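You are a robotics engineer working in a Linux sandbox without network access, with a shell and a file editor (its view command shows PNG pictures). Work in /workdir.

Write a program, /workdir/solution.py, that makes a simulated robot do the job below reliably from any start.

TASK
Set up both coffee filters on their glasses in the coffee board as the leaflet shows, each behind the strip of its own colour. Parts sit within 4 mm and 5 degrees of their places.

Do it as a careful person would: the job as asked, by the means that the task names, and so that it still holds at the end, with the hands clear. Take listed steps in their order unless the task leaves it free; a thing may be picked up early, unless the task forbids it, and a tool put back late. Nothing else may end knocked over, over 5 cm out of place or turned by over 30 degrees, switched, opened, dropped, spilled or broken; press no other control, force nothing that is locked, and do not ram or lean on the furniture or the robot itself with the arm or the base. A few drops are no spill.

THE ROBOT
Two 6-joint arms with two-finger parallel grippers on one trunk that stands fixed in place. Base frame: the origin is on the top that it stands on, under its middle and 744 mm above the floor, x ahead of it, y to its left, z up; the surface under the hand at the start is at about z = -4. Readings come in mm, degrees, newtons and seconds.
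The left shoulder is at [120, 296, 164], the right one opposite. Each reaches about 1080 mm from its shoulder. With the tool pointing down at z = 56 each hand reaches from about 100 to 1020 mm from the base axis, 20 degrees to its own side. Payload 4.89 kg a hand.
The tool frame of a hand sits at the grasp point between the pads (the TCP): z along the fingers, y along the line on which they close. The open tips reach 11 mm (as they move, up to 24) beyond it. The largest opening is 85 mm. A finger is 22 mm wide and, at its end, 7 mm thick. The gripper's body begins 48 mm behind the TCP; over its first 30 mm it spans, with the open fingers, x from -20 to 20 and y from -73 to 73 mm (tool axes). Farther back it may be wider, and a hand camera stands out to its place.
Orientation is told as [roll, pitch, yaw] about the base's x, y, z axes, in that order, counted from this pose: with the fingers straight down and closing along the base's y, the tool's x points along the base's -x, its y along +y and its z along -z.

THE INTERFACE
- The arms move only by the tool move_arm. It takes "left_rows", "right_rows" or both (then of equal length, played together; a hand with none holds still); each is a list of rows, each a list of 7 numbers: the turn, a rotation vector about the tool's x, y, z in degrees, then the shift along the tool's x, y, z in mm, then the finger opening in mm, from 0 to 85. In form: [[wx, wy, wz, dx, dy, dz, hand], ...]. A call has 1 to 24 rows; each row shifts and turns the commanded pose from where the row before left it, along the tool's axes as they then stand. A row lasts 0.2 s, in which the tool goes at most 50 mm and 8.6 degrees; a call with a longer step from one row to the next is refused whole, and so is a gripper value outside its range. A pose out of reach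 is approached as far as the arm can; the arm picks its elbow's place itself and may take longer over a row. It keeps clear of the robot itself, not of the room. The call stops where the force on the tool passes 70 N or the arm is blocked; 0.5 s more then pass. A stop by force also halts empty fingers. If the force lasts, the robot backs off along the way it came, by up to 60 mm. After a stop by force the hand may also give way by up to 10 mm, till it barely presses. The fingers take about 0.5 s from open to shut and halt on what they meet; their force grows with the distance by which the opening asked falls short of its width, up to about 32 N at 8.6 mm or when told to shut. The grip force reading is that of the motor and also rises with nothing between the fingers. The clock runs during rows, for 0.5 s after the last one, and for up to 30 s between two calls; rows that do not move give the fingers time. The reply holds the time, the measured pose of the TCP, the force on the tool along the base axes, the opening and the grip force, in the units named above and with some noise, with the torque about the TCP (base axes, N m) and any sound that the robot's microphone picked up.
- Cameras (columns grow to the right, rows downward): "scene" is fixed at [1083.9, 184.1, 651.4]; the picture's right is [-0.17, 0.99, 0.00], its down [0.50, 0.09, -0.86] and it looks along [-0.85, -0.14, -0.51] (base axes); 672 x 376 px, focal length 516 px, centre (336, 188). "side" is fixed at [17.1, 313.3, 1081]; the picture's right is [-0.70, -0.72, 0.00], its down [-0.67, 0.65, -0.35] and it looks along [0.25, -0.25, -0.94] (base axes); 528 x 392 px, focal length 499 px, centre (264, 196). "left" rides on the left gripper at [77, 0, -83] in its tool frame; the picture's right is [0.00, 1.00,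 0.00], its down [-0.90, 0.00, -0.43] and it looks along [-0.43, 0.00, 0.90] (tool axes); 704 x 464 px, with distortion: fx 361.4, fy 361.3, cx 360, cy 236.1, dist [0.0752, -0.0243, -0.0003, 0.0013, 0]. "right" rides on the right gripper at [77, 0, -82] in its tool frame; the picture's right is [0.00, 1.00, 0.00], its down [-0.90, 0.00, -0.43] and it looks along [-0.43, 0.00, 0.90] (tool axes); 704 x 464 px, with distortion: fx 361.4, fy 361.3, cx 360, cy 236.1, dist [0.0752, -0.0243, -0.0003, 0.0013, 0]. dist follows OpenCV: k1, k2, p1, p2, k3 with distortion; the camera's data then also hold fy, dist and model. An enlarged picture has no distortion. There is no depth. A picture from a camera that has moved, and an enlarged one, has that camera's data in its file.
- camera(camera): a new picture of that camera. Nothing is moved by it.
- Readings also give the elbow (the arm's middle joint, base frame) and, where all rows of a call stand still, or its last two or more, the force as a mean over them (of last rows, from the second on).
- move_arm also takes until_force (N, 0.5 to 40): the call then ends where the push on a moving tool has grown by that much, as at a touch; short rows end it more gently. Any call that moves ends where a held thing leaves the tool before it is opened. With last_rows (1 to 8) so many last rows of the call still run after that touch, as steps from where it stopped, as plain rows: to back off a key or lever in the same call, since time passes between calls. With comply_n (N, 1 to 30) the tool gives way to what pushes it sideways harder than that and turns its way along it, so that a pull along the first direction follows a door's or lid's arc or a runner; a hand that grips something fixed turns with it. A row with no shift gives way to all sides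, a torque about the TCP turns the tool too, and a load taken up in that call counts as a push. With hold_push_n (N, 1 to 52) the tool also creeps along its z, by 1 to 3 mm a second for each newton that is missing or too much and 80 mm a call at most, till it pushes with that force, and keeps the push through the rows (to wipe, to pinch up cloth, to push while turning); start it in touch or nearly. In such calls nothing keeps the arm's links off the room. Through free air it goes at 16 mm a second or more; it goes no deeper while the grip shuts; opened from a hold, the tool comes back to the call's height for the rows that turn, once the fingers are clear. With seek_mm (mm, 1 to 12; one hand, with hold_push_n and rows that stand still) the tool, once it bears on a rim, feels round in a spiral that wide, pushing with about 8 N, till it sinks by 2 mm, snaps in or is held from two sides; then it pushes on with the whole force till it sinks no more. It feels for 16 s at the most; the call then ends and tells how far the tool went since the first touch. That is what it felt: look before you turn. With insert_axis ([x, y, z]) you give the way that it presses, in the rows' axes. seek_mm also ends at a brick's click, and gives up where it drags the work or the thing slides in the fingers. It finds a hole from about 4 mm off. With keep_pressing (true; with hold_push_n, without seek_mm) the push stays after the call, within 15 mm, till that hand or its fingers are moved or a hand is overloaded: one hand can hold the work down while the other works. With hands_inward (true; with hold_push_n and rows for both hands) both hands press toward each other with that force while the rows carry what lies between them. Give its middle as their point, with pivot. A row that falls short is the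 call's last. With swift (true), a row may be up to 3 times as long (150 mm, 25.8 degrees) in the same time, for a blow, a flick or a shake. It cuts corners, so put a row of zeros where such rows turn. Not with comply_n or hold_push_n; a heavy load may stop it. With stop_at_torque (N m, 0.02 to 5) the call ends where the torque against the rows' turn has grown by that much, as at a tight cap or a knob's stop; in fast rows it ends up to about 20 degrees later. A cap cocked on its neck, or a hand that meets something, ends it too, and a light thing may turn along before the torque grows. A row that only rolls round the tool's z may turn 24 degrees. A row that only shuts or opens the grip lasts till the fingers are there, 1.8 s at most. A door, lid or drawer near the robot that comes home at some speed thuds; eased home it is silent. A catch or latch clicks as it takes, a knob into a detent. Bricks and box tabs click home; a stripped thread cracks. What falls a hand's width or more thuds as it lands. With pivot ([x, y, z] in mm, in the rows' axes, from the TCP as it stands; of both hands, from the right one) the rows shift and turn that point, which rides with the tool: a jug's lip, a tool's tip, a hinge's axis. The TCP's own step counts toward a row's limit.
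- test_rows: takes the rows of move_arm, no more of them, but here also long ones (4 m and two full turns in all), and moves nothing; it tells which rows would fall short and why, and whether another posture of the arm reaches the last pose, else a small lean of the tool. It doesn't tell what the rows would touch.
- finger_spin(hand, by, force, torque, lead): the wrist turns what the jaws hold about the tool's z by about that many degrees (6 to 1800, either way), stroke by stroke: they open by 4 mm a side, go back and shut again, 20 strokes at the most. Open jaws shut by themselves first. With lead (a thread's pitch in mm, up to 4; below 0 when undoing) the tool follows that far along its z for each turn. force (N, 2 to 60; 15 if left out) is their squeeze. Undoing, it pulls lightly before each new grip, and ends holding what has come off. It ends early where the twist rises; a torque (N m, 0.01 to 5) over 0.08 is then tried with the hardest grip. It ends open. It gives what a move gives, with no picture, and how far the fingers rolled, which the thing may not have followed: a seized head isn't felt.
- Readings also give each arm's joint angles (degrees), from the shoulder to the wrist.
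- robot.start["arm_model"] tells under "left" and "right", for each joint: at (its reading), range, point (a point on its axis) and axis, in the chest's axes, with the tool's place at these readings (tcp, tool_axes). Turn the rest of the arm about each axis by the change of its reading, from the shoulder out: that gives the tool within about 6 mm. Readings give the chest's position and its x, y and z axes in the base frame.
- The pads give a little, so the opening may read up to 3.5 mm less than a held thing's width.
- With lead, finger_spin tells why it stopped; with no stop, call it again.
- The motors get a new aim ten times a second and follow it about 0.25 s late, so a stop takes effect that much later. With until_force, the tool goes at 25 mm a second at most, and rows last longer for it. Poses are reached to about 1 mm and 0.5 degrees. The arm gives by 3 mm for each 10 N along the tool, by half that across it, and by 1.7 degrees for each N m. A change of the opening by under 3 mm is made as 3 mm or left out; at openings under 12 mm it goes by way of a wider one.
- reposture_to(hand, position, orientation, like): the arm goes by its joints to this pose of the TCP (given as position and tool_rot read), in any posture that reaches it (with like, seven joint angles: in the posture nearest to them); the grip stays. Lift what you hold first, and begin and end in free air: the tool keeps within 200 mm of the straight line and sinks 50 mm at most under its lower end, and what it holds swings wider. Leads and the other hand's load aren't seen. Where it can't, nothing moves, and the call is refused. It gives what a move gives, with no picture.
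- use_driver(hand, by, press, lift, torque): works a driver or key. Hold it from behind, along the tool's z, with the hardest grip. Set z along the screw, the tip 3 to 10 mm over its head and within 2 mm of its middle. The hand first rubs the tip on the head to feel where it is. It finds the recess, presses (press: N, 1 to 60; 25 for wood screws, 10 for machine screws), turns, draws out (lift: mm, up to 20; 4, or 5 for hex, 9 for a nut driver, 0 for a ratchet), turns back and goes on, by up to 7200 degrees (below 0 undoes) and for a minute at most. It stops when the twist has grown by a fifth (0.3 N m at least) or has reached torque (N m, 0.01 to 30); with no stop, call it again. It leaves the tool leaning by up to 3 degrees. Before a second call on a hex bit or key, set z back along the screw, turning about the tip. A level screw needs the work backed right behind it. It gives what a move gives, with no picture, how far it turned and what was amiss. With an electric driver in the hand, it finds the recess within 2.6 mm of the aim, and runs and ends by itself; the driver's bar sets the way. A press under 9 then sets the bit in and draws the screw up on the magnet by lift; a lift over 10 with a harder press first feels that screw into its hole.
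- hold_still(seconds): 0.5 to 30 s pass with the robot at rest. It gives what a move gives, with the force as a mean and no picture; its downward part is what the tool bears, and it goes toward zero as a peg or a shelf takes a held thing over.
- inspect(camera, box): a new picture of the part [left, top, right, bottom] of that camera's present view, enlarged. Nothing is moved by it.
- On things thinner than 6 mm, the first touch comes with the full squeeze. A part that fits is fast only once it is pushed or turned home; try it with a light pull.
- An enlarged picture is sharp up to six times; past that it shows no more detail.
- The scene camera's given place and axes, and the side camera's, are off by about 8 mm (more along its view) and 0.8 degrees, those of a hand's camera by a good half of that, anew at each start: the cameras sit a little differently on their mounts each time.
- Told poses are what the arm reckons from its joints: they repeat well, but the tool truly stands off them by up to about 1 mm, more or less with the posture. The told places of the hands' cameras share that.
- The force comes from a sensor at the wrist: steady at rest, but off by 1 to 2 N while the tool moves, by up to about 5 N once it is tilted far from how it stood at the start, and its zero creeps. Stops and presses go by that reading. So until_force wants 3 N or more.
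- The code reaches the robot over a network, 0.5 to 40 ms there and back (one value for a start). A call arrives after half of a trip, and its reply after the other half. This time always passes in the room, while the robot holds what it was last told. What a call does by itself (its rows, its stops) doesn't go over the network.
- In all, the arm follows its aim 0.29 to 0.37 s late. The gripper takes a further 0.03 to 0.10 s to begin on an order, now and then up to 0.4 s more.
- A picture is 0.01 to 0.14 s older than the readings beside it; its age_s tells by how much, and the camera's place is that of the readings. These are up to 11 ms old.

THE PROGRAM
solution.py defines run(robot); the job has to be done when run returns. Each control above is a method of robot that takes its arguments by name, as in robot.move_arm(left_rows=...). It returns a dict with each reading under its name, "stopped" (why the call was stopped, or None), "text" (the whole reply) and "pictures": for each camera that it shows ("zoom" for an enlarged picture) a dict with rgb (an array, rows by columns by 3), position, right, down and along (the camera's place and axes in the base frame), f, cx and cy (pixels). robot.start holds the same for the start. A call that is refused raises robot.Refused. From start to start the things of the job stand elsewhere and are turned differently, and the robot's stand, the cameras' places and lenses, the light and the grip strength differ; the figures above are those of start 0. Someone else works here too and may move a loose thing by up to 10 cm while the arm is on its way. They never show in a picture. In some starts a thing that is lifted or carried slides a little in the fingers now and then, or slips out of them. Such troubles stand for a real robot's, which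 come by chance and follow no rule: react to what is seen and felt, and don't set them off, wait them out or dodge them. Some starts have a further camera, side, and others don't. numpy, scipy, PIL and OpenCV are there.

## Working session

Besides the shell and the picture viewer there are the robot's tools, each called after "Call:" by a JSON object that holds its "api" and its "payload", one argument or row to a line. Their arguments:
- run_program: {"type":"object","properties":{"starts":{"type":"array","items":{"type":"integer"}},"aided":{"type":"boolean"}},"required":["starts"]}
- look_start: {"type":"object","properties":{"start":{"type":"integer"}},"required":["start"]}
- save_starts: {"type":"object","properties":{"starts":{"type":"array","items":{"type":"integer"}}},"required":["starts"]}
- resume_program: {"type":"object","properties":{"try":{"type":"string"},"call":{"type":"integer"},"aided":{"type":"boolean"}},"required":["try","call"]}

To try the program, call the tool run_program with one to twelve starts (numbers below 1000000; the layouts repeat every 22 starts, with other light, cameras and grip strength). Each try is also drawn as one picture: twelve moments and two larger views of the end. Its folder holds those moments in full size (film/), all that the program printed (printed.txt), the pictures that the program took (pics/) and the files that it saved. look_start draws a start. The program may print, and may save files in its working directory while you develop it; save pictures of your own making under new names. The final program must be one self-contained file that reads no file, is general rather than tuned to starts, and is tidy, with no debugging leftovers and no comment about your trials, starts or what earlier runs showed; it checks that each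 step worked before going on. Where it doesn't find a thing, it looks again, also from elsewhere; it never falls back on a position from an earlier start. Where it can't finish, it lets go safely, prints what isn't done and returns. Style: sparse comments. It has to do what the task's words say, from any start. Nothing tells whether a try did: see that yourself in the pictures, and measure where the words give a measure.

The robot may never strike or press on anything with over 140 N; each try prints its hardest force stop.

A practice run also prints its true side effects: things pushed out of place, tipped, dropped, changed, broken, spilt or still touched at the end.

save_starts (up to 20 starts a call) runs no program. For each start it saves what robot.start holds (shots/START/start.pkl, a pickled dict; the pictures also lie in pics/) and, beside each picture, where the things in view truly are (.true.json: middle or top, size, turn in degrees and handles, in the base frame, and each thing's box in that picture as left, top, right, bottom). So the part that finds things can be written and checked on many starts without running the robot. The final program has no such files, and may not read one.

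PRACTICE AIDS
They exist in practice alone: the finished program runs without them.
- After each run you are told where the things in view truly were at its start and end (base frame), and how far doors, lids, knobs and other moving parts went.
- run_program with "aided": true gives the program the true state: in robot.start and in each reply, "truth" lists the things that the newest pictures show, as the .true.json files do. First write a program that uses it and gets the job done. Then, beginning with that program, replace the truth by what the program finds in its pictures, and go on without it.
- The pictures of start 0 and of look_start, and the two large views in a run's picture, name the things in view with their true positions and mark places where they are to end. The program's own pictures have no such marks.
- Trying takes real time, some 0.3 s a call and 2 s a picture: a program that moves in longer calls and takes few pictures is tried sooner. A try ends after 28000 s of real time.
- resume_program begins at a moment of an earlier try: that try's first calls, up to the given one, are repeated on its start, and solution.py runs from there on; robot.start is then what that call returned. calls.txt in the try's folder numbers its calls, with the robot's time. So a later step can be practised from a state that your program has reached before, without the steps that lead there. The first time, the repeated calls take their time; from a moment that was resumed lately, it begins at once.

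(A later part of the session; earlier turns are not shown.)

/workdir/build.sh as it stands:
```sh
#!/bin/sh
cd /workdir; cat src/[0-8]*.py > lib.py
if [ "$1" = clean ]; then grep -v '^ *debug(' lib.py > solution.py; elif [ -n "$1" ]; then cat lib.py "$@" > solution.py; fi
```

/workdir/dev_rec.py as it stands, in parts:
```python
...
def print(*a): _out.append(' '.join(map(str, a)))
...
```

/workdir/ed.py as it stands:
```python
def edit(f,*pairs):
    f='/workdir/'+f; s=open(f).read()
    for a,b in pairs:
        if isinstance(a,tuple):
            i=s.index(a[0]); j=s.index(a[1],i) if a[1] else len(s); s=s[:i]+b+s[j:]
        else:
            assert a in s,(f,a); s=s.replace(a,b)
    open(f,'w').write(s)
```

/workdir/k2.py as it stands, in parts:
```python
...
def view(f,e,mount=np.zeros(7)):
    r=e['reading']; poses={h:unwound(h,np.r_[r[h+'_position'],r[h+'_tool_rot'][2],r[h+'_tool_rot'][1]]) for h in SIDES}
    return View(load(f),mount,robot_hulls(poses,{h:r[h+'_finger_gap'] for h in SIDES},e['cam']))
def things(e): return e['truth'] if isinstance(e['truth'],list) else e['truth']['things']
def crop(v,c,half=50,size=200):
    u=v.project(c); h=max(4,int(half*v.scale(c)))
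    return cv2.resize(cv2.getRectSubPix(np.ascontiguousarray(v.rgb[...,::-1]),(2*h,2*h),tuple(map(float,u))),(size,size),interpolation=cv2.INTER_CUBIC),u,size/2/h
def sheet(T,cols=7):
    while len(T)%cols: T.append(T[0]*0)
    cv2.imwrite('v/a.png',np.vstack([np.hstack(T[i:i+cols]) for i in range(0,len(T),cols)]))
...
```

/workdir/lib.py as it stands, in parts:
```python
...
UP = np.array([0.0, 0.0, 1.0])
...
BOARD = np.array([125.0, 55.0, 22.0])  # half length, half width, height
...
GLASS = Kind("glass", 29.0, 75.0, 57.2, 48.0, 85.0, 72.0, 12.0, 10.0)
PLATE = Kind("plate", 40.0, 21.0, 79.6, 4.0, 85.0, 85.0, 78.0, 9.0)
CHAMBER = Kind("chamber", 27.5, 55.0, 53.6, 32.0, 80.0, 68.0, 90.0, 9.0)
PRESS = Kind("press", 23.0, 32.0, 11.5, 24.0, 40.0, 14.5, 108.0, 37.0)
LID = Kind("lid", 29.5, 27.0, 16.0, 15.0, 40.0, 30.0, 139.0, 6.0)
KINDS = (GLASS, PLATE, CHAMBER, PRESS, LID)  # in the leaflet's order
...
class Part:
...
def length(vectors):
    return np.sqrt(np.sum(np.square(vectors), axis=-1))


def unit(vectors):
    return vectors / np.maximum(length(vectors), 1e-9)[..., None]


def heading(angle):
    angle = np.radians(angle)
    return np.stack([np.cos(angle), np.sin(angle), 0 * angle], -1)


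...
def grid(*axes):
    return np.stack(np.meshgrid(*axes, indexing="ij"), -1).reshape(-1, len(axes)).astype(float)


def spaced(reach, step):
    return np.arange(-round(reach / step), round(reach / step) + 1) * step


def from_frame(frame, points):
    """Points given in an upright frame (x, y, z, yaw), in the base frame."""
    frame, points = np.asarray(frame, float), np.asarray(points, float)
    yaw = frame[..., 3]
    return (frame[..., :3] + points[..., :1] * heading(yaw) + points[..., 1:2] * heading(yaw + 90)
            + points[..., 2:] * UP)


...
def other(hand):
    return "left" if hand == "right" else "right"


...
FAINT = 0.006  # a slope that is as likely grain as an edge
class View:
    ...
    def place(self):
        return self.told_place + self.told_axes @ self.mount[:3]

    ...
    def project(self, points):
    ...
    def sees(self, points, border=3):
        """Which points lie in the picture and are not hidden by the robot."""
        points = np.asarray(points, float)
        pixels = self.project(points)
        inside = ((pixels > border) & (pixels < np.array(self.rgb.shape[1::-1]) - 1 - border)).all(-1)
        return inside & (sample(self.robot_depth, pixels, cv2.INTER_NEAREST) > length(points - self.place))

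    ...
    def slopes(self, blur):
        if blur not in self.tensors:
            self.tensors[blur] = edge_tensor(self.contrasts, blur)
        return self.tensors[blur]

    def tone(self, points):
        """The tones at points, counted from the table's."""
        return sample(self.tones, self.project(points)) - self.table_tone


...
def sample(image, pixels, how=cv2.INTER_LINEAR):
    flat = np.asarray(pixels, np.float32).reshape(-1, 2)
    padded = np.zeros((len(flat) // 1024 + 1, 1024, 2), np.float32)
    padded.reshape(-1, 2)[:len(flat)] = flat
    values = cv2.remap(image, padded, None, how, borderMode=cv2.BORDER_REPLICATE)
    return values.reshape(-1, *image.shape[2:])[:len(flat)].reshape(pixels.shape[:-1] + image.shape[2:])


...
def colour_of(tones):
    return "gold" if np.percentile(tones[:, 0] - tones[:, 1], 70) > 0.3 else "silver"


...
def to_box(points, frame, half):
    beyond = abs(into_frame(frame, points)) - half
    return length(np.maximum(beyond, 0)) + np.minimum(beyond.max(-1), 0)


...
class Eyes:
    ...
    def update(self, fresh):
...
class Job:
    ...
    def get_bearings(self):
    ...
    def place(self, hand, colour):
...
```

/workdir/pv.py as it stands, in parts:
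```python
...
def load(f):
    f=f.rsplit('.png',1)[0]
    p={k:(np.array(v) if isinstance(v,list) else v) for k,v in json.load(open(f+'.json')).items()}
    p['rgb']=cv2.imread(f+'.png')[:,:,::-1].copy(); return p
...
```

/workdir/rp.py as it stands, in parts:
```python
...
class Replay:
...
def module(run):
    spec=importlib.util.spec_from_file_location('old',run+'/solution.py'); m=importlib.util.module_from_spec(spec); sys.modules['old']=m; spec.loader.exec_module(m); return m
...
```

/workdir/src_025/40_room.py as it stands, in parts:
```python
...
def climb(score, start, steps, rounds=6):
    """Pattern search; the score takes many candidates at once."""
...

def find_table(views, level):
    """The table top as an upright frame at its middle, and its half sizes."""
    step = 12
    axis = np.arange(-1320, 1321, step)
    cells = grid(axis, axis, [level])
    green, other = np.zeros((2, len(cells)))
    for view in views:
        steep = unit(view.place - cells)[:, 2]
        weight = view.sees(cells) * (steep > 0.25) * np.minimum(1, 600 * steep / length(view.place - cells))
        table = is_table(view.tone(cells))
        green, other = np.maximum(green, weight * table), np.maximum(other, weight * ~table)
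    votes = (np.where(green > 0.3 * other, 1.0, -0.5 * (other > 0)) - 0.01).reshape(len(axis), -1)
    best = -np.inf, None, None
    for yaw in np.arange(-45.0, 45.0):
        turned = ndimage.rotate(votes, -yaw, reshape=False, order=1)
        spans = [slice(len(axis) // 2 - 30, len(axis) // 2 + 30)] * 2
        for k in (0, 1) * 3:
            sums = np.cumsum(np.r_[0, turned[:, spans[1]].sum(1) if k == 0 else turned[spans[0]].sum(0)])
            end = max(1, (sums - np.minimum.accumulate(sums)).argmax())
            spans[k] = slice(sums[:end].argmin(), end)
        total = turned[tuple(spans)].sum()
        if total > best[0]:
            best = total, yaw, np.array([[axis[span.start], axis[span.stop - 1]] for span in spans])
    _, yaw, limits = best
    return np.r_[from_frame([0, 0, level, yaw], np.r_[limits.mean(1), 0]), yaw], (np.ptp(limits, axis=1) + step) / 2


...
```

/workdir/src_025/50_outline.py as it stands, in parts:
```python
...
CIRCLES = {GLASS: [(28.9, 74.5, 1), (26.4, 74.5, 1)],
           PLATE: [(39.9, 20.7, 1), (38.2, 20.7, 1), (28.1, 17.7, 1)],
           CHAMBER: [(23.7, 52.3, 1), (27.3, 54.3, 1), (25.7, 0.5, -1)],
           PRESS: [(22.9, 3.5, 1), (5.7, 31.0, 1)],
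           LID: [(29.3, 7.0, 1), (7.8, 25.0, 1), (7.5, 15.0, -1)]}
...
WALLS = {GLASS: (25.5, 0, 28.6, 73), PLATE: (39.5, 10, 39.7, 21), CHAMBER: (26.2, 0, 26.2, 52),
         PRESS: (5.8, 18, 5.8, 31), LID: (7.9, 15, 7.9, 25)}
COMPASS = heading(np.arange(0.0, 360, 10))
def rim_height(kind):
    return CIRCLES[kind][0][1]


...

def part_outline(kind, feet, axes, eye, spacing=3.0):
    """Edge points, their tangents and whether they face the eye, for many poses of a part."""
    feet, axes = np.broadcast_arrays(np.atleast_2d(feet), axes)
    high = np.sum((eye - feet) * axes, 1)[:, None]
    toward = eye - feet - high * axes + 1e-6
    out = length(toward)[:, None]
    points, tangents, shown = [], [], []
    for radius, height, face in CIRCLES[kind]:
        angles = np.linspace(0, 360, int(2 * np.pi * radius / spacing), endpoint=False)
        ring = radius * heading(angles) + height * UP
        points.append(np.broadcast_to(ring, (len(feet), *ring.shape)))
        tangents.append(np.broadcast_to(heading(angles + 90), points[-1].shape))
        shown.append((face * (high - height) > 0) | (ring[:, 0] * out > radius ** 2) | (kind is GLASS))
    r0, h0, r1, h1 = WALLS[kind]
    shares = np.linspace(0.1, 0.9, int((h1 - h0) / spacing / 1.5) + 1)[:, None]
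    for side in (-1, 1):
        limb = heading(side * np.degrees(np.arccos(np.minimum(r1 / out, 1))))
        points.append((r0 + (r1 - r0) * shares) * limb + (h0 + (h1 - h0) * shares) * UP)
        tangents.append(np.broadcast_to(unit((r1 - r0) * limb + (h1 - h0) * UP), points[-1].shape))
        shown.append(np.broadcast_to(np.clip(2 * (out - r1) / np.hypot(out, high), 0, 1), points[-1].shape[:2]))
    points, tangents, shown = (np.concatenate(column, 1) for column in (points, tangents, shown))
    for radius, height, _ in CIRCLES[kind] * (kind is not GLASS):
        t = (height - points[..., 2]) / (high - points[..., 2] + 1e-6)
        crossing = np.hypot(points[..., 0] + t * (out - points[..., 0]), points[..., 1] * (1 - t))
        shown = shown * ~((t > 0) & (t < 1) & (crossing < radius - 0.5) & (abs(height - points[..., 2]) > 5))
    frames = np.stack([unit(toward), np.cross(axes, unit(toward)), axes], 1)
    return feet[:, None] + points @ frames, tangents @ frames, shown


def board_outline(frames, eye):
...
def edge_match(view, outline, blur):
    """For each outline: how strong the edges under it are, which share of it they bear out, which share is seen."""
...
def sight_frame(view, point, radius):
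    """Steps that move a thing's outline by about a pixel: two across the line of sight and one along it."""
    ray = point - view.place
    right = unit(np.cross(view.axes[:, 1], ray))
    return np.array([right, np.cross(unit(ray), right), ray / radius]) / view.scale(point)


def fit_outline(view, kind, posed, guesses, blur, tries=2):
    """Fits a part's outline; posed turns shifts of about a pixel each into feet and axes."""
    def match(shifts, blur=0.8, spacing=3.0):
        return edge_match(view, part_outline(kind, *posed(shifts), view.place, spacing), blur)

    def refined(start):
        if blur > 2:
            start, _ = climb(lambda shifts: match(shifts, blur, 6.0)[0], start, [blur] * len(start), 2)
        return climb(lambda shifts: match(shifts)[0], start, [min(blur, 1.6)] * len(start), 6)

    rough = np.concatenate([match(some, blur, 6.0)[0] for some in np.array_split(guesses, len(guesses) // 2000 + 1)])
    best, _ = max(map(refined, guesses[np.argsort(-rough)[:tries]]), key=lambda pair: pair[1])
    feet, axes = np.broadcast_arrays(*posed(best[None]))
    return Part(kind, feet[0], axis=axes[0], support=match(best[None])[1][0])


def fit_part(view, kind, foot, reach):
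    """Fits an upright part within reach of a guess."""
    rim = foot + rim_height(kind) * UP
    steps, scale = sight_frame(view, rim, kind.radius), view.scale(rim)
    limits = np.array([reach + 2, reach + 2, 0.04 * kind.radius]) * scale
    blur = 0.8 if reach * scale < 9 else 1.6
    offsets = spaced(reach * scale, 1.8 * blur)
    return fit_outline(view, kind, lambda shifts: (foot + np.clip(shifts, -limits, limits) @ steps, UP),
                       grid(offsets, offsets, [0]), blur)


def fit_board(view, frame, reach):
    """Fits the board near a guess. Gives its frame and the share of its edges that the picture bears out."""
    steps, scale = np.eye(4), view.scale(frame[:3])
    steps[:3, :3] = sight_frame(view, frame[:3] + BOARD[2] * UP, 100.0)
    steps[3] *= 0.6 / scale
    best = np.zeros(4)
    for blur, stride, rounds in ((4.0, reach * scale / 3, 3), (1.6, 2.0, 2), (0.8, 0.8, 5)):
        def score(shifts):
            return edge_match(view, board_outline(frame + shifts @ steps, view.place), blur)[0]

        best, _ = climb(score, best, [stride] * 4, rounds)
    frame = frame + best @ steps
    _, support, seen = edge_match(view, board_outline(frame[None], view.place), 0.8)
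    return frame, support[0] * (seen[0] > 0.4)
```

```bash
cd /workdir && python - <<'E'
from ed import edit
edit('src/50_outline.py',
('''def part_outline(kind, feet, axes, eye, spacing=3.0):''','''def part_outline(kind, circles, feet, axes, eye, spacing):'''),
('''    for radius, height, face in CIRCLES[kind]:
        angles''','''    for radius, height, face in circles:
        angles'''),
('''in CIRCLES[kind] * (kind is not GLASS):''','''in circles * (kind is not GLASS):'''),
('''def fit_outline(view, kind, posed, guesses, blur, tries=2):''','''def fit_outline(view, kind, circles, posed, guesses, blur, tries=2):'''),
('''part_outline(kind, *posed(shifts)''','''part_outline(kind, circles, *posed(shifts)'''),
('''    return fit_outline(view, kind, lambda shifts: (foot + np.clip(shifts, -limits, limits) @ steps, UP),
''','''    return fit_outline(view, kind, CIRCLES[kind], lambda shifts: (foot + np.clip(shifts, -limits, limits) @ steps, UP),
'''))
open('src/53_lying.py','a').write('''

# Further circular edges, which show when a part has fallen over, and how far its axis then leans.
UNDERSIDES = {GLASS: [], PLATE: [(39.5, 10.0, -1), (24.5, 0.3, -1)], CHAMBER: [],
              PRESS: [(22.8, 0.3, -1), (5.7, 18.5, -1)], LID: [(29.3, 6.0, -1), (22.0, 0.3, -1)]}
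TIPPED = {GLASS: (), PLATE: (180,), CHAMBER: (), PRESS: (121,), LID: (138, 180)}


def fit_askew(view, kind, spot, level, lift):
    """Fits a part that rests in any way near a spot, its lowest point about lift over the table."""
    circles, scale = CIRCLES[kind] + UNDERSIDES[kind], view.scale(spot)
    radii, heights = np.array([circle[:2] for circle in circles] + [WALLS[kind][:2]]).T
    steps, turn = sight_frame(view, spot, kind.radius), 1.5 / (kind.radius * scale)

    def posed(shifts):
        axes = Rotation.from_rotvec(turn * shifts[:, 3:] @ np.eye(2, 3)).apply(UP)
        drops = length(axes[:, None, :2]) * radii + axes[:, 2:] * (heights[0] - heights)
        high = level + np.clip(lift + shifts[:, 2] * steps[2, 2], -5, BOARD[2] + 5) + drops.max(1)
        rays = spot + shifts[:, :2] @ steps[:2] - view.place
        return view.place + rays * ((high - view.place[2]) / rays[:, 2])[:, None] - heights[0] * axes, axes

    leans = np.vstack([lean * heading(np.linspace(0, 360, int(24 * np.sin(lean)) + 1, endpoint=False))[:, :2]
                       for lean in np.radians((0, 18, 36, 54) + TIPPED[kind])])
    blur = 1.6 if scale < 1.2 else 2.4
    offsets = spaced(0.8 * kind.radius * scale, 1.8 * blur)
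    guesses = np.array([[*offset, *lean / turn] for offset in grid(offsets, offsets, [0]) for lean in leans])
    return fit_outline(view, kind, circles, posed, guesses, blur, 3)


def stray_spots(view, level, explained):
    """Places where a picture shows many edges that are not explained, the busiest first."""
    offsets = spaced(view.place[2] - level, 2.5)
    cells = grid(view.place[0] + offsets, view.place[1] + offsets, [level + BOARD[2]]).reshape(len(offsets), -1, 3)
    edges = sample(view.slopes(1.6)[..., 0], view.project(cells))
    busy = ndimage.gaussian_filter(edges / (edges + (5 * FAINT) ** 2) * view.sees(cells) * ~explained(cells), 8)
    peaks = (busy > 0.05) & (busy == ndimage.maximum_filter(busy, 15))
    return np.c_[cells[peaks], busy[peaks]][np.argsort(-busy[peaks])]
''')
E
./build.sh; cat > k4.py <<'E'
import pickle,sys,time,numpy as np
from k2 import *
from scipy.spatial import cKDTree
from multiprocessing import Pool
D=pickle.load(open('toss.pkl','rb'))
KN={k.name:k for k in KINDS}
def cases():
    for i,d in enumerate(D):
        for j,t in enumerate(things(d['e'])):
            k=KN.get(t['name'].split()[-1])
            if k and 'box' in t or k and 1:
                if t['tilt']>=3 or (t['foot_top_z'][0]>d['level']+5 and t['foot_top_z'][0]<d['level']+30 and k is not GLASS): yield i,j
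def setup(c):
    d=D[c[0]]; v=view(d['f'],d['e']); T=things(d['e']); t=T[c[1]]; k=KN[t['name'].split()[-1]]; cen=np.array(t['centre']); lv=d['level']
    if not(v.sees(cen+30*COMPASS).mean()>0.9 and length(v.place-cen)<520 and unit(v.place-cen)[2]>0.72): return None
    others=[(np.array(o['centre']),KN[o['name'].split()[-1]]) for o in T if o is not t and o['name'].split()[-1] in KN]
    if any(length(np.cross(o-cen,unit(v.place-cen)))<ko.radius+25 for o,ko in others): return None
    board=np.r_[d['board']['centre'][:2],lv,d['board']['yaw']]
    if v.sees(from_frame(board,grid([-120,0,120],[-50,50],[22]))).any():
        b,s=fit_board(v,board,10)
        if s>0.45: board=b
    def explained(cells):
        rays=unit(v.place-cells); m=np.zeros(cells.shape[:-1],bool)
        for o,ko in others: m|=length(np.cross(o-cells,rays))<np.hypot(ko.radius,ko.height/2)+6
        px=v.project(board_outline(board[None],v.place)[0][0])
        m|=cKDTree(px).query(v.project(cells),distance_upper_bound=30)[0]<6*v.scale(board[:3])
        if d['leaflet']: m|=to_box(cells,np.r_[d['leaflet']['centre'],d['leaflet']['yaw']],np.array([210,97,200]))<12
        return m
    return d,v,t,k,cen,lv,board,explained
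def one(c):
    s=setup(c)
    if not s: return None
    d,v,t,k,cen,lv,board,explained=s; t0=time.process_time()
    S=stray_spots(v,lv,explained); off=length(np.cross(S[:,:3]-cen,unit(v.place-cen)))
    t1=time.process_time()
    if not len(S) or off.min()>45: return dict(c=c,kind=k.name,tilt=t['tilt'],dist=length(v.place-cen),rank=-1)
    r=int(off.argmin()); R=dict(c=c,kind=k.name,tilt=t['tilt'],dist=length(v.place-cen),rank=r,busy=S[r,3],off=off[r],n=len(S),t1=t1-t0)
    p=fit_askew(v,k,S[r,:3],lv,16*(to_box(S[r,:3],board,BOARD)<1))
    R.update(sup=p.support,err=p.middle-cen,lean=np.degrees(np.arccos(p.axis[2])),t2=time.process_time()-t1,foot=p.foot,axis=p.axis)
    R['false']=[(S[q,3],fit_askew(v,k,S[q,:3],lv,0).support,S[q,:3]) for q in range(min(2,len(S))) if off[q]>70 and c[0]%3==0]
    return R
if __name__=='__main__':
    with Pool(2) as P: R=[r for r in P.map(one,list(cases()),4) if r]
    pickle.dump(R,open('k4.pkl','wb'))
E
cat > k5.py <<'E'
import pickle,numpy as np,itertools
R=pickle.load(open('k4.pkl','rb'))
def key(r): return r['kind'],(0 if r['tilt']<3 else 30 if r['tilt']<60 else 88 if r['tilt']<100 else 130 if r['tilt']<160 else 180)
for k,g in itertools.groupby(sorted(R,key=key),key):
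    g=list(g); h=[r for r in g if r['rank']>=0]; ok=[r for r in h if abs(r['lean']-r['tilt'])<9 and np.hypot(*r['err'][:2])<12]; bad=[r for r in h if not any(r is o for o in ok)]
    q=lambda x:np.round(np.percentile(x,[0,10,50,100]),2) if len(x) else ''
    print(k,len(g),'spot',len(h),'busy',q([r['busy'] for r in h]),'rank',max(r['rank'] for r in h),'off',round(max(r['off'] for r in h)),'ok',len(ok),q([r['sup'] for r in ok]),'bad',q([r['sup'] for r in bad]),'t',np.round(np.mean([[r['t1'],r['t2']] for r in h],0),2))
for k,g in itertools.groupby(sorted(R,key=key),lambda r:r['kind']):
    F=[f for r in g for f in r.get('false',[])]; print(k,len(F),np.round(sorted(f[1] for f in F)[-5:],2),np.round(np.percentile([f[0] for f in F],[10,50,90]),2))
E
time OMP_NUM_THREADS=1 python k4.py; python k5.py
```

```text
('chamber', 0) 15 spot 15 busy [0.18 0.21 0.28 0.53] rank 4 off 36 ok 12 [0.81 0.81 0.89 0.96] bad [0.86 0.87 0.93 0.93] t [0.06 0.79]
('chamber', 30) 33 spot 33 busy [0.19 0.22 0.34 0.51] rank 6 off 29 ok 29 [0.57 0.73 0.84 0.95] bad [0.29 0.45 0.83 0.91] t [0.06 0.78]
('chamber', 88) 29 spot 29 busy [0.37 0.41 0.51 0.69] rank 0 off 38 ok 2 [0.59 0.6  0.63 0.66] bad [0.31 0.37 0.48 0.71] t [0.06 0.84]
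('glass', 30) 31 spot 31 busy [0.15 0.18 0.23 0.36] rank 7 off 36 ok 6 [0.65 0.68 0.75 0.81] bad [0.31 0.34 0.6  0.77] t [0.06 0.64]
('glass', 88) 47 spot 47 busy [0.14 0.23 0.31 0.46] rank 6 off 40 ok 0  bad [0.2  0.26 0.34 0.81] t [0.06 0.64]
('lid', 0) 6 spot 6 busy [0.23 0.25 0.34 0.39] rank 2 off 15 ok 6 [0.9  0.9  0.92 0.94] bad  t [0.07 1.32]
('lid', 30) 22 spot 22 busy [0.19 0.2  0.3  0.47] rank 4 off 18 ok 21 [0.57 0.72 0.82 0.91] bad [0.65 0.65 0.65 0.65] t [0.06 1.26]
('lid', 130) 40 spot 40 busy [0.28 0.3  0.39 0.58] rank 3 off 12 ok 33 [0.68 0.73 0.85 0.96] bad [0.41 0.47 0.7  0.9 ] t [0.06 1.36]
('lid', 180) 9 spot 9 busy [0.24 0.27 0.37 0.52] rank 8 off 9 ok 8 [0.87 0.87 0.9  0.92] bad [0.76 0.76 0.76 0.76] t [0.06 1.4 ]
('plate', 0) 12 spot 12 busy [0.13 0.2  0.25 0.28] rank 2 off 44 ok 10 [0.83 0.84 0.85 0.91] bad [0.88 0.88 0.9  0.93] t [0.06 2.72]
('plate', 30) 29 spot 29 busy [0.21 0.34 0.4  0.5 ] rank 6 off 33 ok 26 [0.74 0.76 0.84 0.93] bad [0.84 0.84 0.85 0.93] t [0.06 2.76]
('plate', 180) 5 spot 5 busy [0.22 0.27 0.46 0.49] rank 2 off 25 ok 5 [0.83 0.83 0.84 0.9 ] bad  t [0.05 3.03]
('press', 0) 10 spot 10 busy [0.16 0.17 0.23 0.27] rank 5 off 8 ok 6 [0.72 0.76 0.86 0.93] bad [0.81 0.82 0.89 0.96] t [0.05 0.62]
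('press', 30) 4 spot 4 busy [0.2  0.21 0.25 0.29] rank 1 off 8 ok 1 [0.75 0.75 0.75 0.75] bad [0.92 0.93 0.96 0.97] t [0.05 0.68]
('press', 130) 59 spot 59 busy [0.13 0.22 0.28 0.43] rank 7 off 25 ok 51 [0.43 0.57 0.72 0.93] bad [0.34 0.41 0.53 0.73] t [0.06 0.61]
chamber 20 [0.63 0.63 0.65 0.67 0.75] [0.07 0.28 0.48]
glass 32 [0.76 0.76 0.79 0.79 0.79] [0.13 0.29 0.45]
lid 27 [0.82 0.84 0.84 0.87 0.92] [0.07 0.2  0.39]
plate 16 [0.67 0.68 0.71 0.72 0.72] [0.12 0.27 0.48]
press 28 [0.83 0.87 0.89 0.91 0.91] [0.07 0.27 0.46]
real	5m17.526s
user	10m1.912s
sys	0m19.767s
```

```bash
cd /workdir && cat > k6.py <<'E'
from k4 import *
R=pickle.load(open('k4.pkl','rb'))
def draw(v,k,c,foot,axis,label):
    im,u,s=crop(v,c,55,175); P,_,sh=part_outline(k,CIRCLES[k]+UNDERSIDES[k],foot,axis,v.place,4.0)
    for p in ((v.project(P[0][sh[0]>0.3])-u)*s+87).round().astype(int): cv2.circle(im,tuple(map(int,p)),1,(255,0,255),-1)
    cv2.putText(im,label,(2,12),0,.42,(0,255,255)); return im
T=[]
for r in sorted(R,key=lambda r:(r['kind'],r['tilt'])):
    if r['rank']<0: continue
    d=D[r['c'][0]]; k=KN[r['kind']]
    if sys.argv[1]=='bad':
        if (abs(r['lean']-r['tilt'])<9 and np.hypot(*r['err'][:2])<12) or 80<r['tilt']<95 or r['dist']>float(sys.argv[2]): continue
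        v=view(d['f'],d['e']); T.append(draw(v,k,np.array(things(d['e'])[r['c'][1]]['centre']),r['foot'],r['axis'],f"t{r['tilt']}>{r['lean']:.0f} s{r['sup']:.2f} d{r['dist']:.0f}"))
    else:
        for b,s,spot in r['false']:
            if s>0.7 and len(T)<40 and np.random.rand()<0.6:
                v=view(d['f'],d['e']); p=fit_askew(v,k,spot,d['level'],0); T.append(draw(v,k,spot,p.foot,p.axis,f'{k.name} {s:.2f}'))
sheet(T,8)
E
OMP_NUM_THREADS=1 python k6.py bad 400
```

```text
(no output)
```

View /workdir/v/a.png

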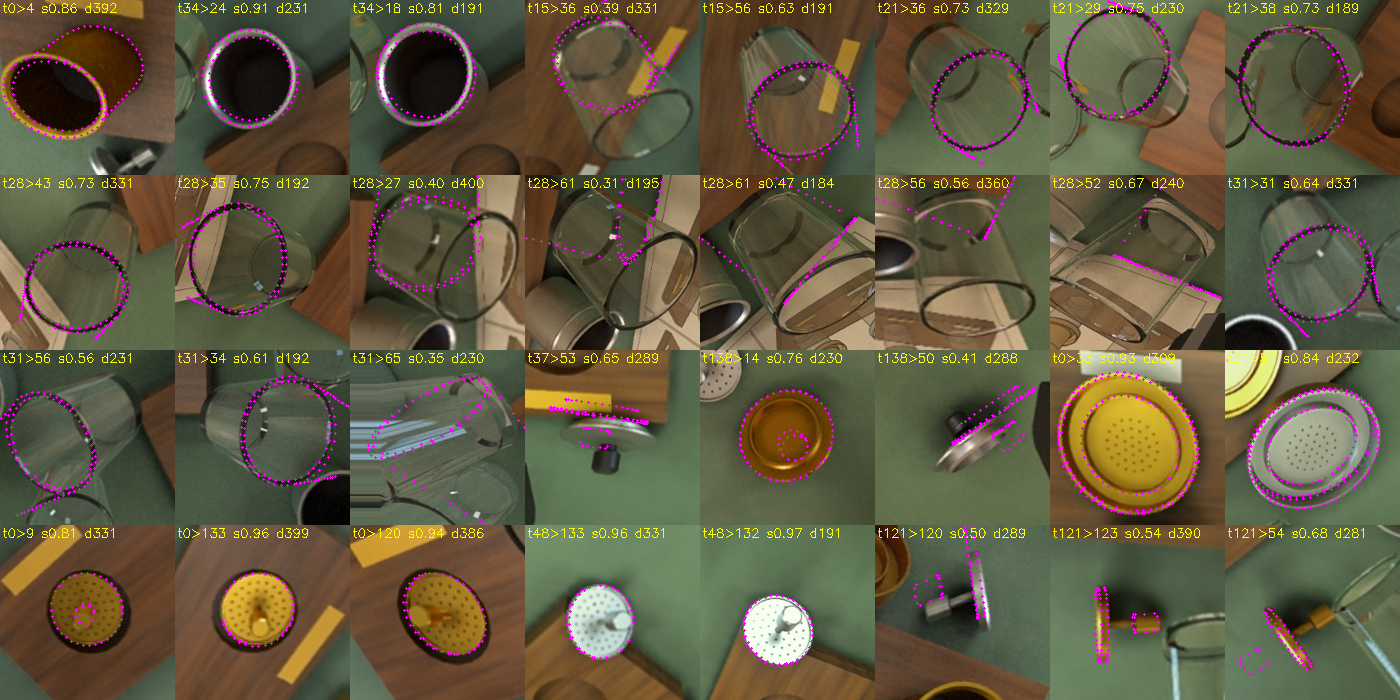

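```bash
cd /workdir && cat > k7.py <<'E'
import pickle,glob,rp
from multiprocessing import Pool
def f(run):
    m=rp.module(run); m.debug=lambda *a:None; job=m.Job(rp.Replay(run))
    try: job.get_bearings()
    except rp.End as e: print(run,e)
    return run,(job.eyes.survey.mounts,job.space.level,job.space.board)
if __name__=='__main__':
    with Pool(2) as P: pickle.dump(dict(P.map(f,sorted(glob.glob('runs/026_*')))),open('mounts.pkl','wb'))
E
OMP_NUM_THREADS=1 python k7.py
cp src_025/50_outline.py src/50_outline.py; python - <<'E'
from ed import edit
edit('src/50_outline.py',
('''def part_outline(kind, feet, axes, eye, spacing=3.0):''','''def part_outline(kind, circles, feet, axes, eye, spacing):'''),
('''    for radius, height, face in CIRCLES[kind]:
        angles''','''    for radius, height, face in circles:
        angles'''),
('''in CIRCLES[kind] * (kind is not GLASS):''','''in circles * (kind is not GLASS):'''),
(('def fit_outline(','def fit_board('),'''def fit_part(view, kind, foot, reach):
    """Fits an upright part within reach of a guess."""
    rim = foot + rim_height(kind) * UP
    steps, scale = sight_frame(view, rim, kind.radius), view.scale(rim)
    limits = np.array([reach + 2, reach + 2, 0.04 * kind.radius]) * scale

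    def moved(shifts):
        return foot + np.clip(shifts, -limits, limits) @ steps

    def match(shifts, blur=0.8, spacing=3.0):
        return edge_match(view, part_outline(kind, CIRCLES[kind], moved(shifts), UP, view.place, spacing), blur)

    coarse = 0.8 if reach * scale < 9 else 1.6
    offsets = spaced(reach * scale, 1.8 * coarse)
    guesses = best_of(lambda shifts: match(shifts, coarse, 6.0)[0], grid(offsets, offsets, [0]), 2)
    best = climb_from(lambda shifts: match(shifts)[0], guesses, [coarse] * 3)
    return Part(kind, moved(best), support=match(best[None])[1][0])


'''))
edit('src/40_room.py',('''def find_table(''','''def climb_from(score, starts, steps, rounds=6):
    return max((climb(score, start, steps, rounds) for start in starts), key=lambda pair: pair[1])[0]


def best_of(score, candidates, count):
    scores = np.concatenate([score(some) for some in np.array_split(candidates, len(candidates) // 1000 + 1)])
    return candidates[np.argsort(-scores)[:count]]


def find_table('''))
E
rm src/53_lying.py; cat > src/53_fallen.py <<'E'


# ---------------------------------------------------------------- fallen parts

# Further circular edges, which show when a part has fallen over, and how far its axis then leans.
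UNDERSIDES = {GLASS: [(23.5, 9.0, 1)], PLATE: [(39.5, 10.0, -1), (24.5, 0.3, -1)], CHAMBER: [],
              PRESS: [(22.8, 0.3, -1), (5.7, 18.5, -1)], LID: [(29.3, 6.0, -1), (22.0, 0.3, -1)]}
TIPPED = {GLASS: (87,), PLATE: (180,), CHAMBER: (88,), PRESS: (121,), LID: (138, 180)}


def stray_spots(view, level, explained):
    """Places where a picture shows many edges that are not explained."""
    offsets = spaced(view.place[2] - level, 2.5)
    cells = grid(view.place[0] + offsets, view.place[1] + offsets, [level + BOARD[2]]).reshape(len(offsets), -1, 3)
    edges = sample(view.slopes(1.6)[..., 0], view.project(cells))
    busy = ndimage.gaussian_filter(edges / (edges + (5 * FAINT) ** 2) * view.sees(cells) * ~explained(cells), 8)
    return cells[(busy > 0.13) & (busy == ndimage.maximum_filter(busy, 15))]


def sag(kind, axes):
    """How far a part's lowest point lies under its foot."""
    radii, heights = np.array([circle[:2] for circle in CIRCLES[kind] + UNDERSIDES[kind] + [WALLS[kind]]]).T
    return np.max(length(axes[..., None, :2]) * radii - axes[..., 2:] * heights, -1)


def fit_fallen(views, kind, spot, level):
    """Fits a part that rests in any way near a spot to pictures from several sides.
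    A guess is the x and y of its rim, its lift off the table and the turn that tips it."""
    def posed(guesses):
        axes = Rotation.from_rotvec(guesses[:, 3:] @ np.eye(2, 3), degrees=True).apply(UP)
        lifts = np.clip(guesses[:, 2], -3, BOARD[2] + 4)
        return np.c_[guesses[:, :2] - rim_height(kind) * axes[:, :2], level + lifts + sag(kind, axes)], axes

    def match(guesses, blur=0.8, spacing=4.0):
        """How much of the pictures' edges each guess explains, and which share of its own they bear out."""
        total = 0
        for view in views:
            outline = part_outline(kind, CIRCLES[kind] + UNDERSIDES[kind], *posed(guesses), view.place, spacing)
            strength, support, seen = edge_match(view, outline, blur)
            total = total + np.array([strength * (seen * outline[2].sum(1)) ** POW, support])
        return total / len(views)

    def rough(guesses):
        return match(guesses, BLUR, 9.0)[0]

    starts, offsets = [], spaced(0.9 * kind.radius, 5)
    for lean in (0, 18, 36, 54) + TIPPED[kind]:
        for angle in np.linspace(0, 360, int(20 * np.sin(np.radians(lean))) + 1, endpoint=False):
            rim = spot + (rim_height(kind) - kind.height / 2) * np.sin(np.radians(lean)) * heading(angle - 90)
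            lifts = (0, 11, 22) if lean % 180 == 0 else (0, 16)
            starts += list(best_of(rough, grid(rim[0] + offsets, rim[1] + offsets, lifts, *lean * heading(angle)[:2]), 1))
    starts = np.array([climb(rough, start, [2.5, 2.5, 4, 6, 6], 2)[0] for start in best_of(rough, np.array(starts), 10)])
    best = climb_from(lambda guesses: match(guesses)[0], best_of(rough, starts, 3), [1, 1, 1.5, 2.5, 2.5], 4)[None]
    (foot,), (axis,) = posed(best)
    return Part(kind, foot, axis=axis, support=match(best)[1, 0])
POW, BLUR = 0.5, 2.4
E
./build.sh; cat > k8.py <<'E'
import pickle,sys,time,numpy as np,lib
from k2 import *
from multiprocessing import Pool
D=pickle.load(open('toss.pkl','rb')); M=pickle.load(open('mounts.pkl','rb'))
KN={k.name:k for k in KINDS}
def cases():
    C={}
    for i,d in enumerate(D):
        for t in things(d['e']):
            k=KN.get(t['name'].split()[-1])
            if k and (t['tilt']>=3 or d['level']+5<t['foot_top_z'][0]<d['level']+30):
                c=np.array(t['centre']); key=next((q for q in C if q[:2]==(d['run'],t['name']) and length(c-q[3])<1.5),(d['run'],t['name'],t['tilt'],tuple(c)))
                C.setdefault(key,[]).append(i)
    return list(C.items())
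def views_of(case):
    (run,name,tilt,c),I=case; c=np.array(c); V=[]
    for i in I:
        v=view(D[i]['f'],D[i]['e'],M[run][0][D[i]['e']['cam']])
        if length(v.place-c)<380 and unit(v.place-c)[2]>0.75 and v.sees(c+35*COMPASS).mean()>0.9: V.append(v)
    V.sort(key=lambda v:length(v.place-c)); U=[]
    for v in V:
        if all(unit(v.place-c)@unit(u.place-c)<np.cos(np.radians(17)) for u in U): U.append(v)
    return U[:3]
def one(case):
    (run,name,tilt,c),I=case; c=np.array(c); V=views_of(case); k=KN[name.split()[-1]]
    if len(V)<2: return None
    t=time.process_time(); p=fit_fallen(V,k,c+np.random.default_rng(I[0]).uniform(-.6,.6,3)*k.radius,M[run][1])
    return dict(case=case,kind=k.name,tilt=tilt,n=len(V),sup=p.support,err=p.middle-c,lean=np.degrees(np.arccos(p.axis[2])),foot=p.foot,axis=p.axis,t=time.process_time()-t)
def good(r): return abs(r['lean']-r['tilt'])<6 and length(r['err'])<4.5
if __name__=='__main__':
    for a in sys.argv[2:]: exec('lib.'+a)
    with Pool(2) as P: R=[r for r in P.map(one,[c for c in cases() if sys.argv[1]=='all' or c[0][1].split()[-1] in sys.argv[1]],1) if r]
    pickle.dump(R,open('k8.pkl','wb'))
    for k in KN:
        g=sorted([r for r in R if r['kind']==k],key=lambda r:r['tilt'])
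        if g: print(k,f"{np.mean([r['t'] for r in g]):.1f}s",' '.join(f"{'' if good(r) else '**'}{r['tilt']}>{r['lean']:.0f}/e{length(r['err']):.0f}/s{r['sup']:.2f}/n{r['n']}" for r in g))
E
OMP_NUM_THREADS=1 python k8.py all
```

```text
glass 1.8s 0>1/e1/s0.68/n3 15>14/e1/s0.62/n2 21>20/e1/s0.67/n2 28>28/e1/s0.69/n3 31>30/e1/s0.57/n2 **87>61/e31/s0.29/n2 **87>68/e34/s0.36/n3 **87>50/e31/s0.37/n2 **87>94/e31/s0.24/n3 **87>74/e18/s0.34/n2 **87>56/e35/s0.42/n3 **87>50/e23/s0.35/n2 **88>54/e26/s0.35/n3
plate 4.5s 0>1/e1/s0.86/n3 16>16/e1/s0.80/n3 31>30/e1/s0.83/n3 31>31/e1/s0.78/n2 180>179/e2/s0.83/n3
chamber 1.9s 0>1/e0/s0.88/n3 34>36/e1/s0.75/n2 34>33/e2/s0.85/n2 34>35/e1/s0.85/n3 41>42/e1/s0.79/n3 83>83/e1/s0.65/n3 88>89/e1/s0.56/n2 88>90/e1/s0.59/n3 88>87/e2/s0.71/n3 88>89/e1/s0.77/n2 **88>96/e2/s0.63/n2
press 1.3s 0>1/e2/s0.86/n3 48>46/e1/s0.80/n2 121>123/e2/s0.60/n3 121>122/e2/s0.73/n3 121>122/e1/s0.68/n2 121>122/e2/s0.64/n3 121>123/e2/s0.82/n2 121>122/e2/s0.53/n2
lid 2.6s 0>1/e1/s0.93/n2 37>36/e0/s0.77/n3 37>34/e2/s0.66/n3 37>36/e1/s0.89/n2 138>140/e1/s0.86/n3 138>138/e2/s0.87/n3 138>136/e2/s0.95/n2 138>139/e0/s0.75/n2 138>139/e1/s0.71/n3 138>136/e1/s0.85/n2 180>178/e1/s0.87/n3
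```

```bash
cd /workdir && cat > k9.py <<'E'
from k8 import *
R=pickle.load(open('k8.pkl','rb')); T=[]
for r in R:
    if r['kind']=='glass' and r['tilt']>80:
        for v in views_of(r['case']):
            c=np.array(r['case'][0][3]); im,u,s=crop(v,c,58,260); im=np.clip(im*1.5,0,255).astype(np.uint8)
            if len(sys.argv)>1:
                P,_,sh=part_outline(GLASS,CIRCLES[GLASS]+UNDERSIDES[GLASS],r['foot'],r['axis'],v.place,5.0)
                for p in ((v.project(P[0][sh[0]>0.3])-u)*s+129.5).round().astype(int): cv2.circle(im,tuple(map(int,p)),1,(255,0,255),-1)
            T.append(im)
sheet(T,5)
E
OMP_NUM_THREADS=1 python k9.py
```

```text
(no output)
```

View /workdir/v/a.png

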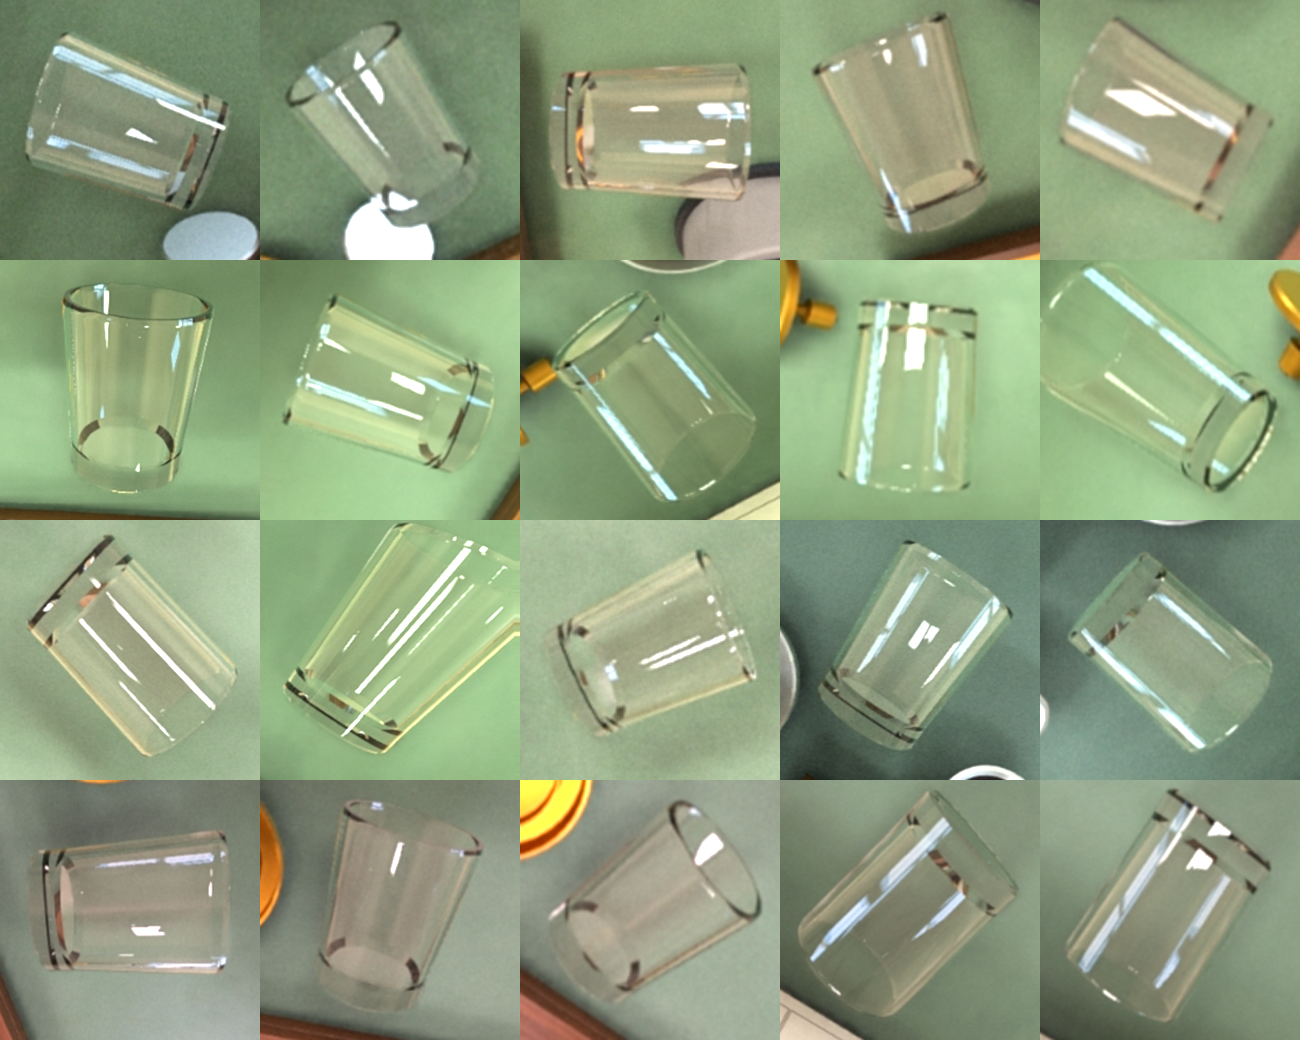

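```bash
cd /workdir && python - <<'E'
from ed import edit
edit('src/53_fallen.py',
('TIPPED = {GLASS: (87,),','TIPPED = {GLASS: (),'),
('strength * (seen * outline[2].sum(1)) ** POW','strength * np.sqrt(seen * outline[2].sum(1))'),
('match(guesses, BLUR, 9.0)','match(guesses, 2.4, 9.0)'),
('''POW, BLUR = 0.5, 2.4
''','''

def lying_glass_match(view, middles, axes):
    """For many poses of a glass on its side: how well its tint fills the silhouette, how well glints run along it,
    and how much plainer the edge of its thick bottom is at the one end than at the other."""
    middles, axes, half = middles[:, None], axes[:, None], GLASS.height / 2
    limb = unit(np.cross(axes, view.place - middles))
    toward, high = np.cross(limb, axes), np.sum((view.place - middles) * axes, -1, keepdims=True)

    def surface(heights, angles, grown=0.0, facing=1.0):
        height, angle = grid(heights, np.radians(angles)).T[..., None]
        radial = np.sin(angle) * limb + np.cos(angle) * facing * toward
        radius = np.interp(half + height, WALLS[GLASS][1::2], WALLS[GLASS][::2]) + grown
        return middles + height * axes + radius * radial, np.cross(axes, radial)

    def border(grown):
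        ends = [surface([end * (half + grown)], spaced(60, 12), 0, np.sign(half - end * high))[0] for end in (-1, 1)]
        return view.tone(np.concatenate([surface(spaced(half - 6, 4), (-90, 90), grown)[0], *ends], 1))

    def edges(points, tangents):
        return edge_match(view, (points, tangents, np.ones(points.shape[:2])), 1.6)

    top = surface((-30, -10, 10, 30), spaced(50, 10))[0]
    inside, outside = (np.hstack([border(2 * way), border(5 * way)]) for way in (-1, 1))
    table = np.median(outside, 1)
    body, inner, outer = (np.clip(length((tones - table[:, None])[..., :2]) / 0.05 - 0.3, 0, 1).mean(1)
                          for tones in (view.tone(top), inside, outside))
    ring, plain = (edges(*surface(end * (half - 12) + spaced(3, 1.5), spaced(70, 10), -1))[0] for end in (-1, 1))
    return np.array([(body * inner - outer) * (length(table[:, :2]) < 0.18), edges(top, axes)[1],
                     (ring - plain) / (ring + plain + 0.004)])


def fit_lying_glass(views, spot, level):
    """Fits a glass on its side, whose rim hardly shows. A guess is the x and y of its middle and its heading."""
    low_radius, _, high_radius, height = WALLS[GLASS]

    def posed(guesses):
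        return (guesses * [1, 1, 0] + (level + (low_radius + high_radius) / 2) * UP,
                unit(heading(guesses[:, 2]) + (high_radius - low_radius) / height * UP))

    def match(guesses):
        return np.mean([lying_glass_match(view, *posed(guesses)) for view in views], 0)

    def score(guesses):
        return [1, 0.5, 0.2] @ match(guesses)

    starts = best_of(score, grid(spot[0] + spaced(40, 6), spot[1] + spaced(40, 6), np.arange(0, 360, 15)), 4)
    best = climb_from(score, starts, [2.5, 2.5, 6], 4)[None]
    (middle,), (axis,) = posed(best)
    filled, glints, _ = match(best)[:, 0]
    return Part(GLASS, middle - GLASS.height / 2 * axis, axis=axis, support=filled * (glints > 0.08))


def colour_in(views, part):
    points = part.middle + 0.5 * part.kind.radius * unit(grid(*[(-1, 0, 1)] * 3))
    return colour_of(np.vstack([view.tone(points) for view in views]))


def find_fallen(views, kind, spot, level):
    """The part of this kind that pictures from several sides show near a spot, if they show one."""
    part = fit_fallen(views, kind, spot, level)
    if kind is not GLASS:
        part.colour = colour_in(views, part)
    elif part.support < 0.5:
        part = fit_lying_glass(views, spot, level)
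    return part
'''))
s=open('k8.py').read()
s=s.replace("p=fit_fallen(V,k,","p=find_fallen(V,k,").replace("t=time.process_time()-t)","t=time.process_time()-t,col=p.colour in name)").replace("length(r['err'])<4.5","length(r['err'])<4.5 and r['col']")
open('k8.py','w').write(s)
E
./build.sh; OMP_NUM_THREADS=1 python k8.py glass,press; cat > k10.py <<'E'
# wrong kinds on real things and on empty places near the board
from k8 import *
def one(a):
    case,k=a; (run,name,tilt,c),I=case; V=views_of(case)
    if len(V)<2: return None
    p=find_fallen(V,KN[k],np.array(c),M[run][1]); return k,round(p.support,2),name.split()[-1],tilt,len(V),round(np.degrees(np.arccos(p.axis[2]))),round(length(p.middle-c))
if __name__=='__main__':
    rng=np.random.default_rng(0); A=[(c,k) for c in cases() for k in KN if k not in c[0][1] and rng.random()<0.5]
    for run in M:
        I=[i for i,d in enumerate(D) if d['run']==run][:7]
        for loc in ([65,0,22],[-65,0,22],[120,50,22]): A+=[(((run,f'board{loc[0]}',0,tuple(from_frame(M[run][2],loc))),I),k) for k in KN]
    with Pool(2) as P: R=[r for r in P.map(one,A,1) if r]
    for k in KN:
        g=sorted([r for r in R if r[0]==k],key=lambda r:-r[1]); print(k,len(g),[tuple(map(str,r[1:])) for r in g[:7]])
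E
OMP_NUM_THREADS=1 python k10.py | tr -d "'"
```

```text
glass 2.4s 0>1/e1/s0.68/n3 15>14/e1/s0.62/n2 21>20/e1/s0.67/n2 28>28/e1/s0.69/n3 31>30/e1/s0.57/n2 87>88/e0/s0.78/n2 87>88/e1/s0.82/n3 87>88/e1/s0.65/n2 87>88/e1/s0.70/n3 87>88/e0/s0.91/n2 87>88/e0/s0.74/n3 87>88/e1/s0.74/n2 88>88/e1/s0.47/n3
press 1.2s 0>1/e2/s0.86/n3 48>46/e1/s0.80/n2 121>123/e2/s0.60/n3 121>122/e2/s0.73/n3 121>122/e1/s0.68/n2 121>122/e2/s0.64/n3 121>123/e2/s0.82/n2 121>122/e2/s0.53/n2
glass 23 [(0.68, board65, 0, 2, 2, 27), (0.44, chamber, 88, 3, 88, 8), (0.43, chamber, 88, 3, 88, 9), (0.42, chamber, 88, 2, 88, 7), (0.37, chamber, 88, 2, 88, 7), (0.29, press, 48, 2, 88, 31), (0.21, plate, 31, 2, 88, 8)]
plate 29 [(0.89, lid, 138, 3, 2, 68), (0.45, glass, 87, 2, 52, 61), (0.41, board65, 0, 2, 69, 42), (0.41, board-65, 0, 2, 70, 39), (0.41, board120, 0, 2, 53, 44), (0.4, lid, 0, 2, 33, 20), (0.37, glass, 87, 3, 64, 56)]
chamber 20 [(0.88, press, 121, 3, 1, 55), (0.45, board65, 0, 2, 69, 21), (0.45, board65, 0, 2, 9, 35), (0.44, glass, 87, 3, 57, 29), (0.41, glass, 88, 3, 52, 38), (0.4, glass, 15, 2, 19, 7), (0.4, lid, 138, 3, 40, 57)]
press 24 [(0.66, lid, 138, 2, 153, 10), (0.57, chamber, 41, 3, 140, 9), (0.51, lid, 138, 3, 36, 34), (0.51, lid, 37, 2, 28, 4), (0.49, chamber, 88, 2, 111, 30), (0.46, lid, 138, 3, 30, 29), (0.45, chamber, 34, 2, 75, 10)]
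lid 23 [(0.62, chamber, 34, 2, 134, 9), (0.52, board-65, 0, 2, 168, 12), (0.48, chamber, 0, 3, 124, 13), (0.48, board65, 0, 2, 161, 12), (0.43, chamber, 34, 3, 48, 26), (0.41, chamber, 88, 2, 74, 16), (0.39, board65, 0, 3, 171, 11)]
```

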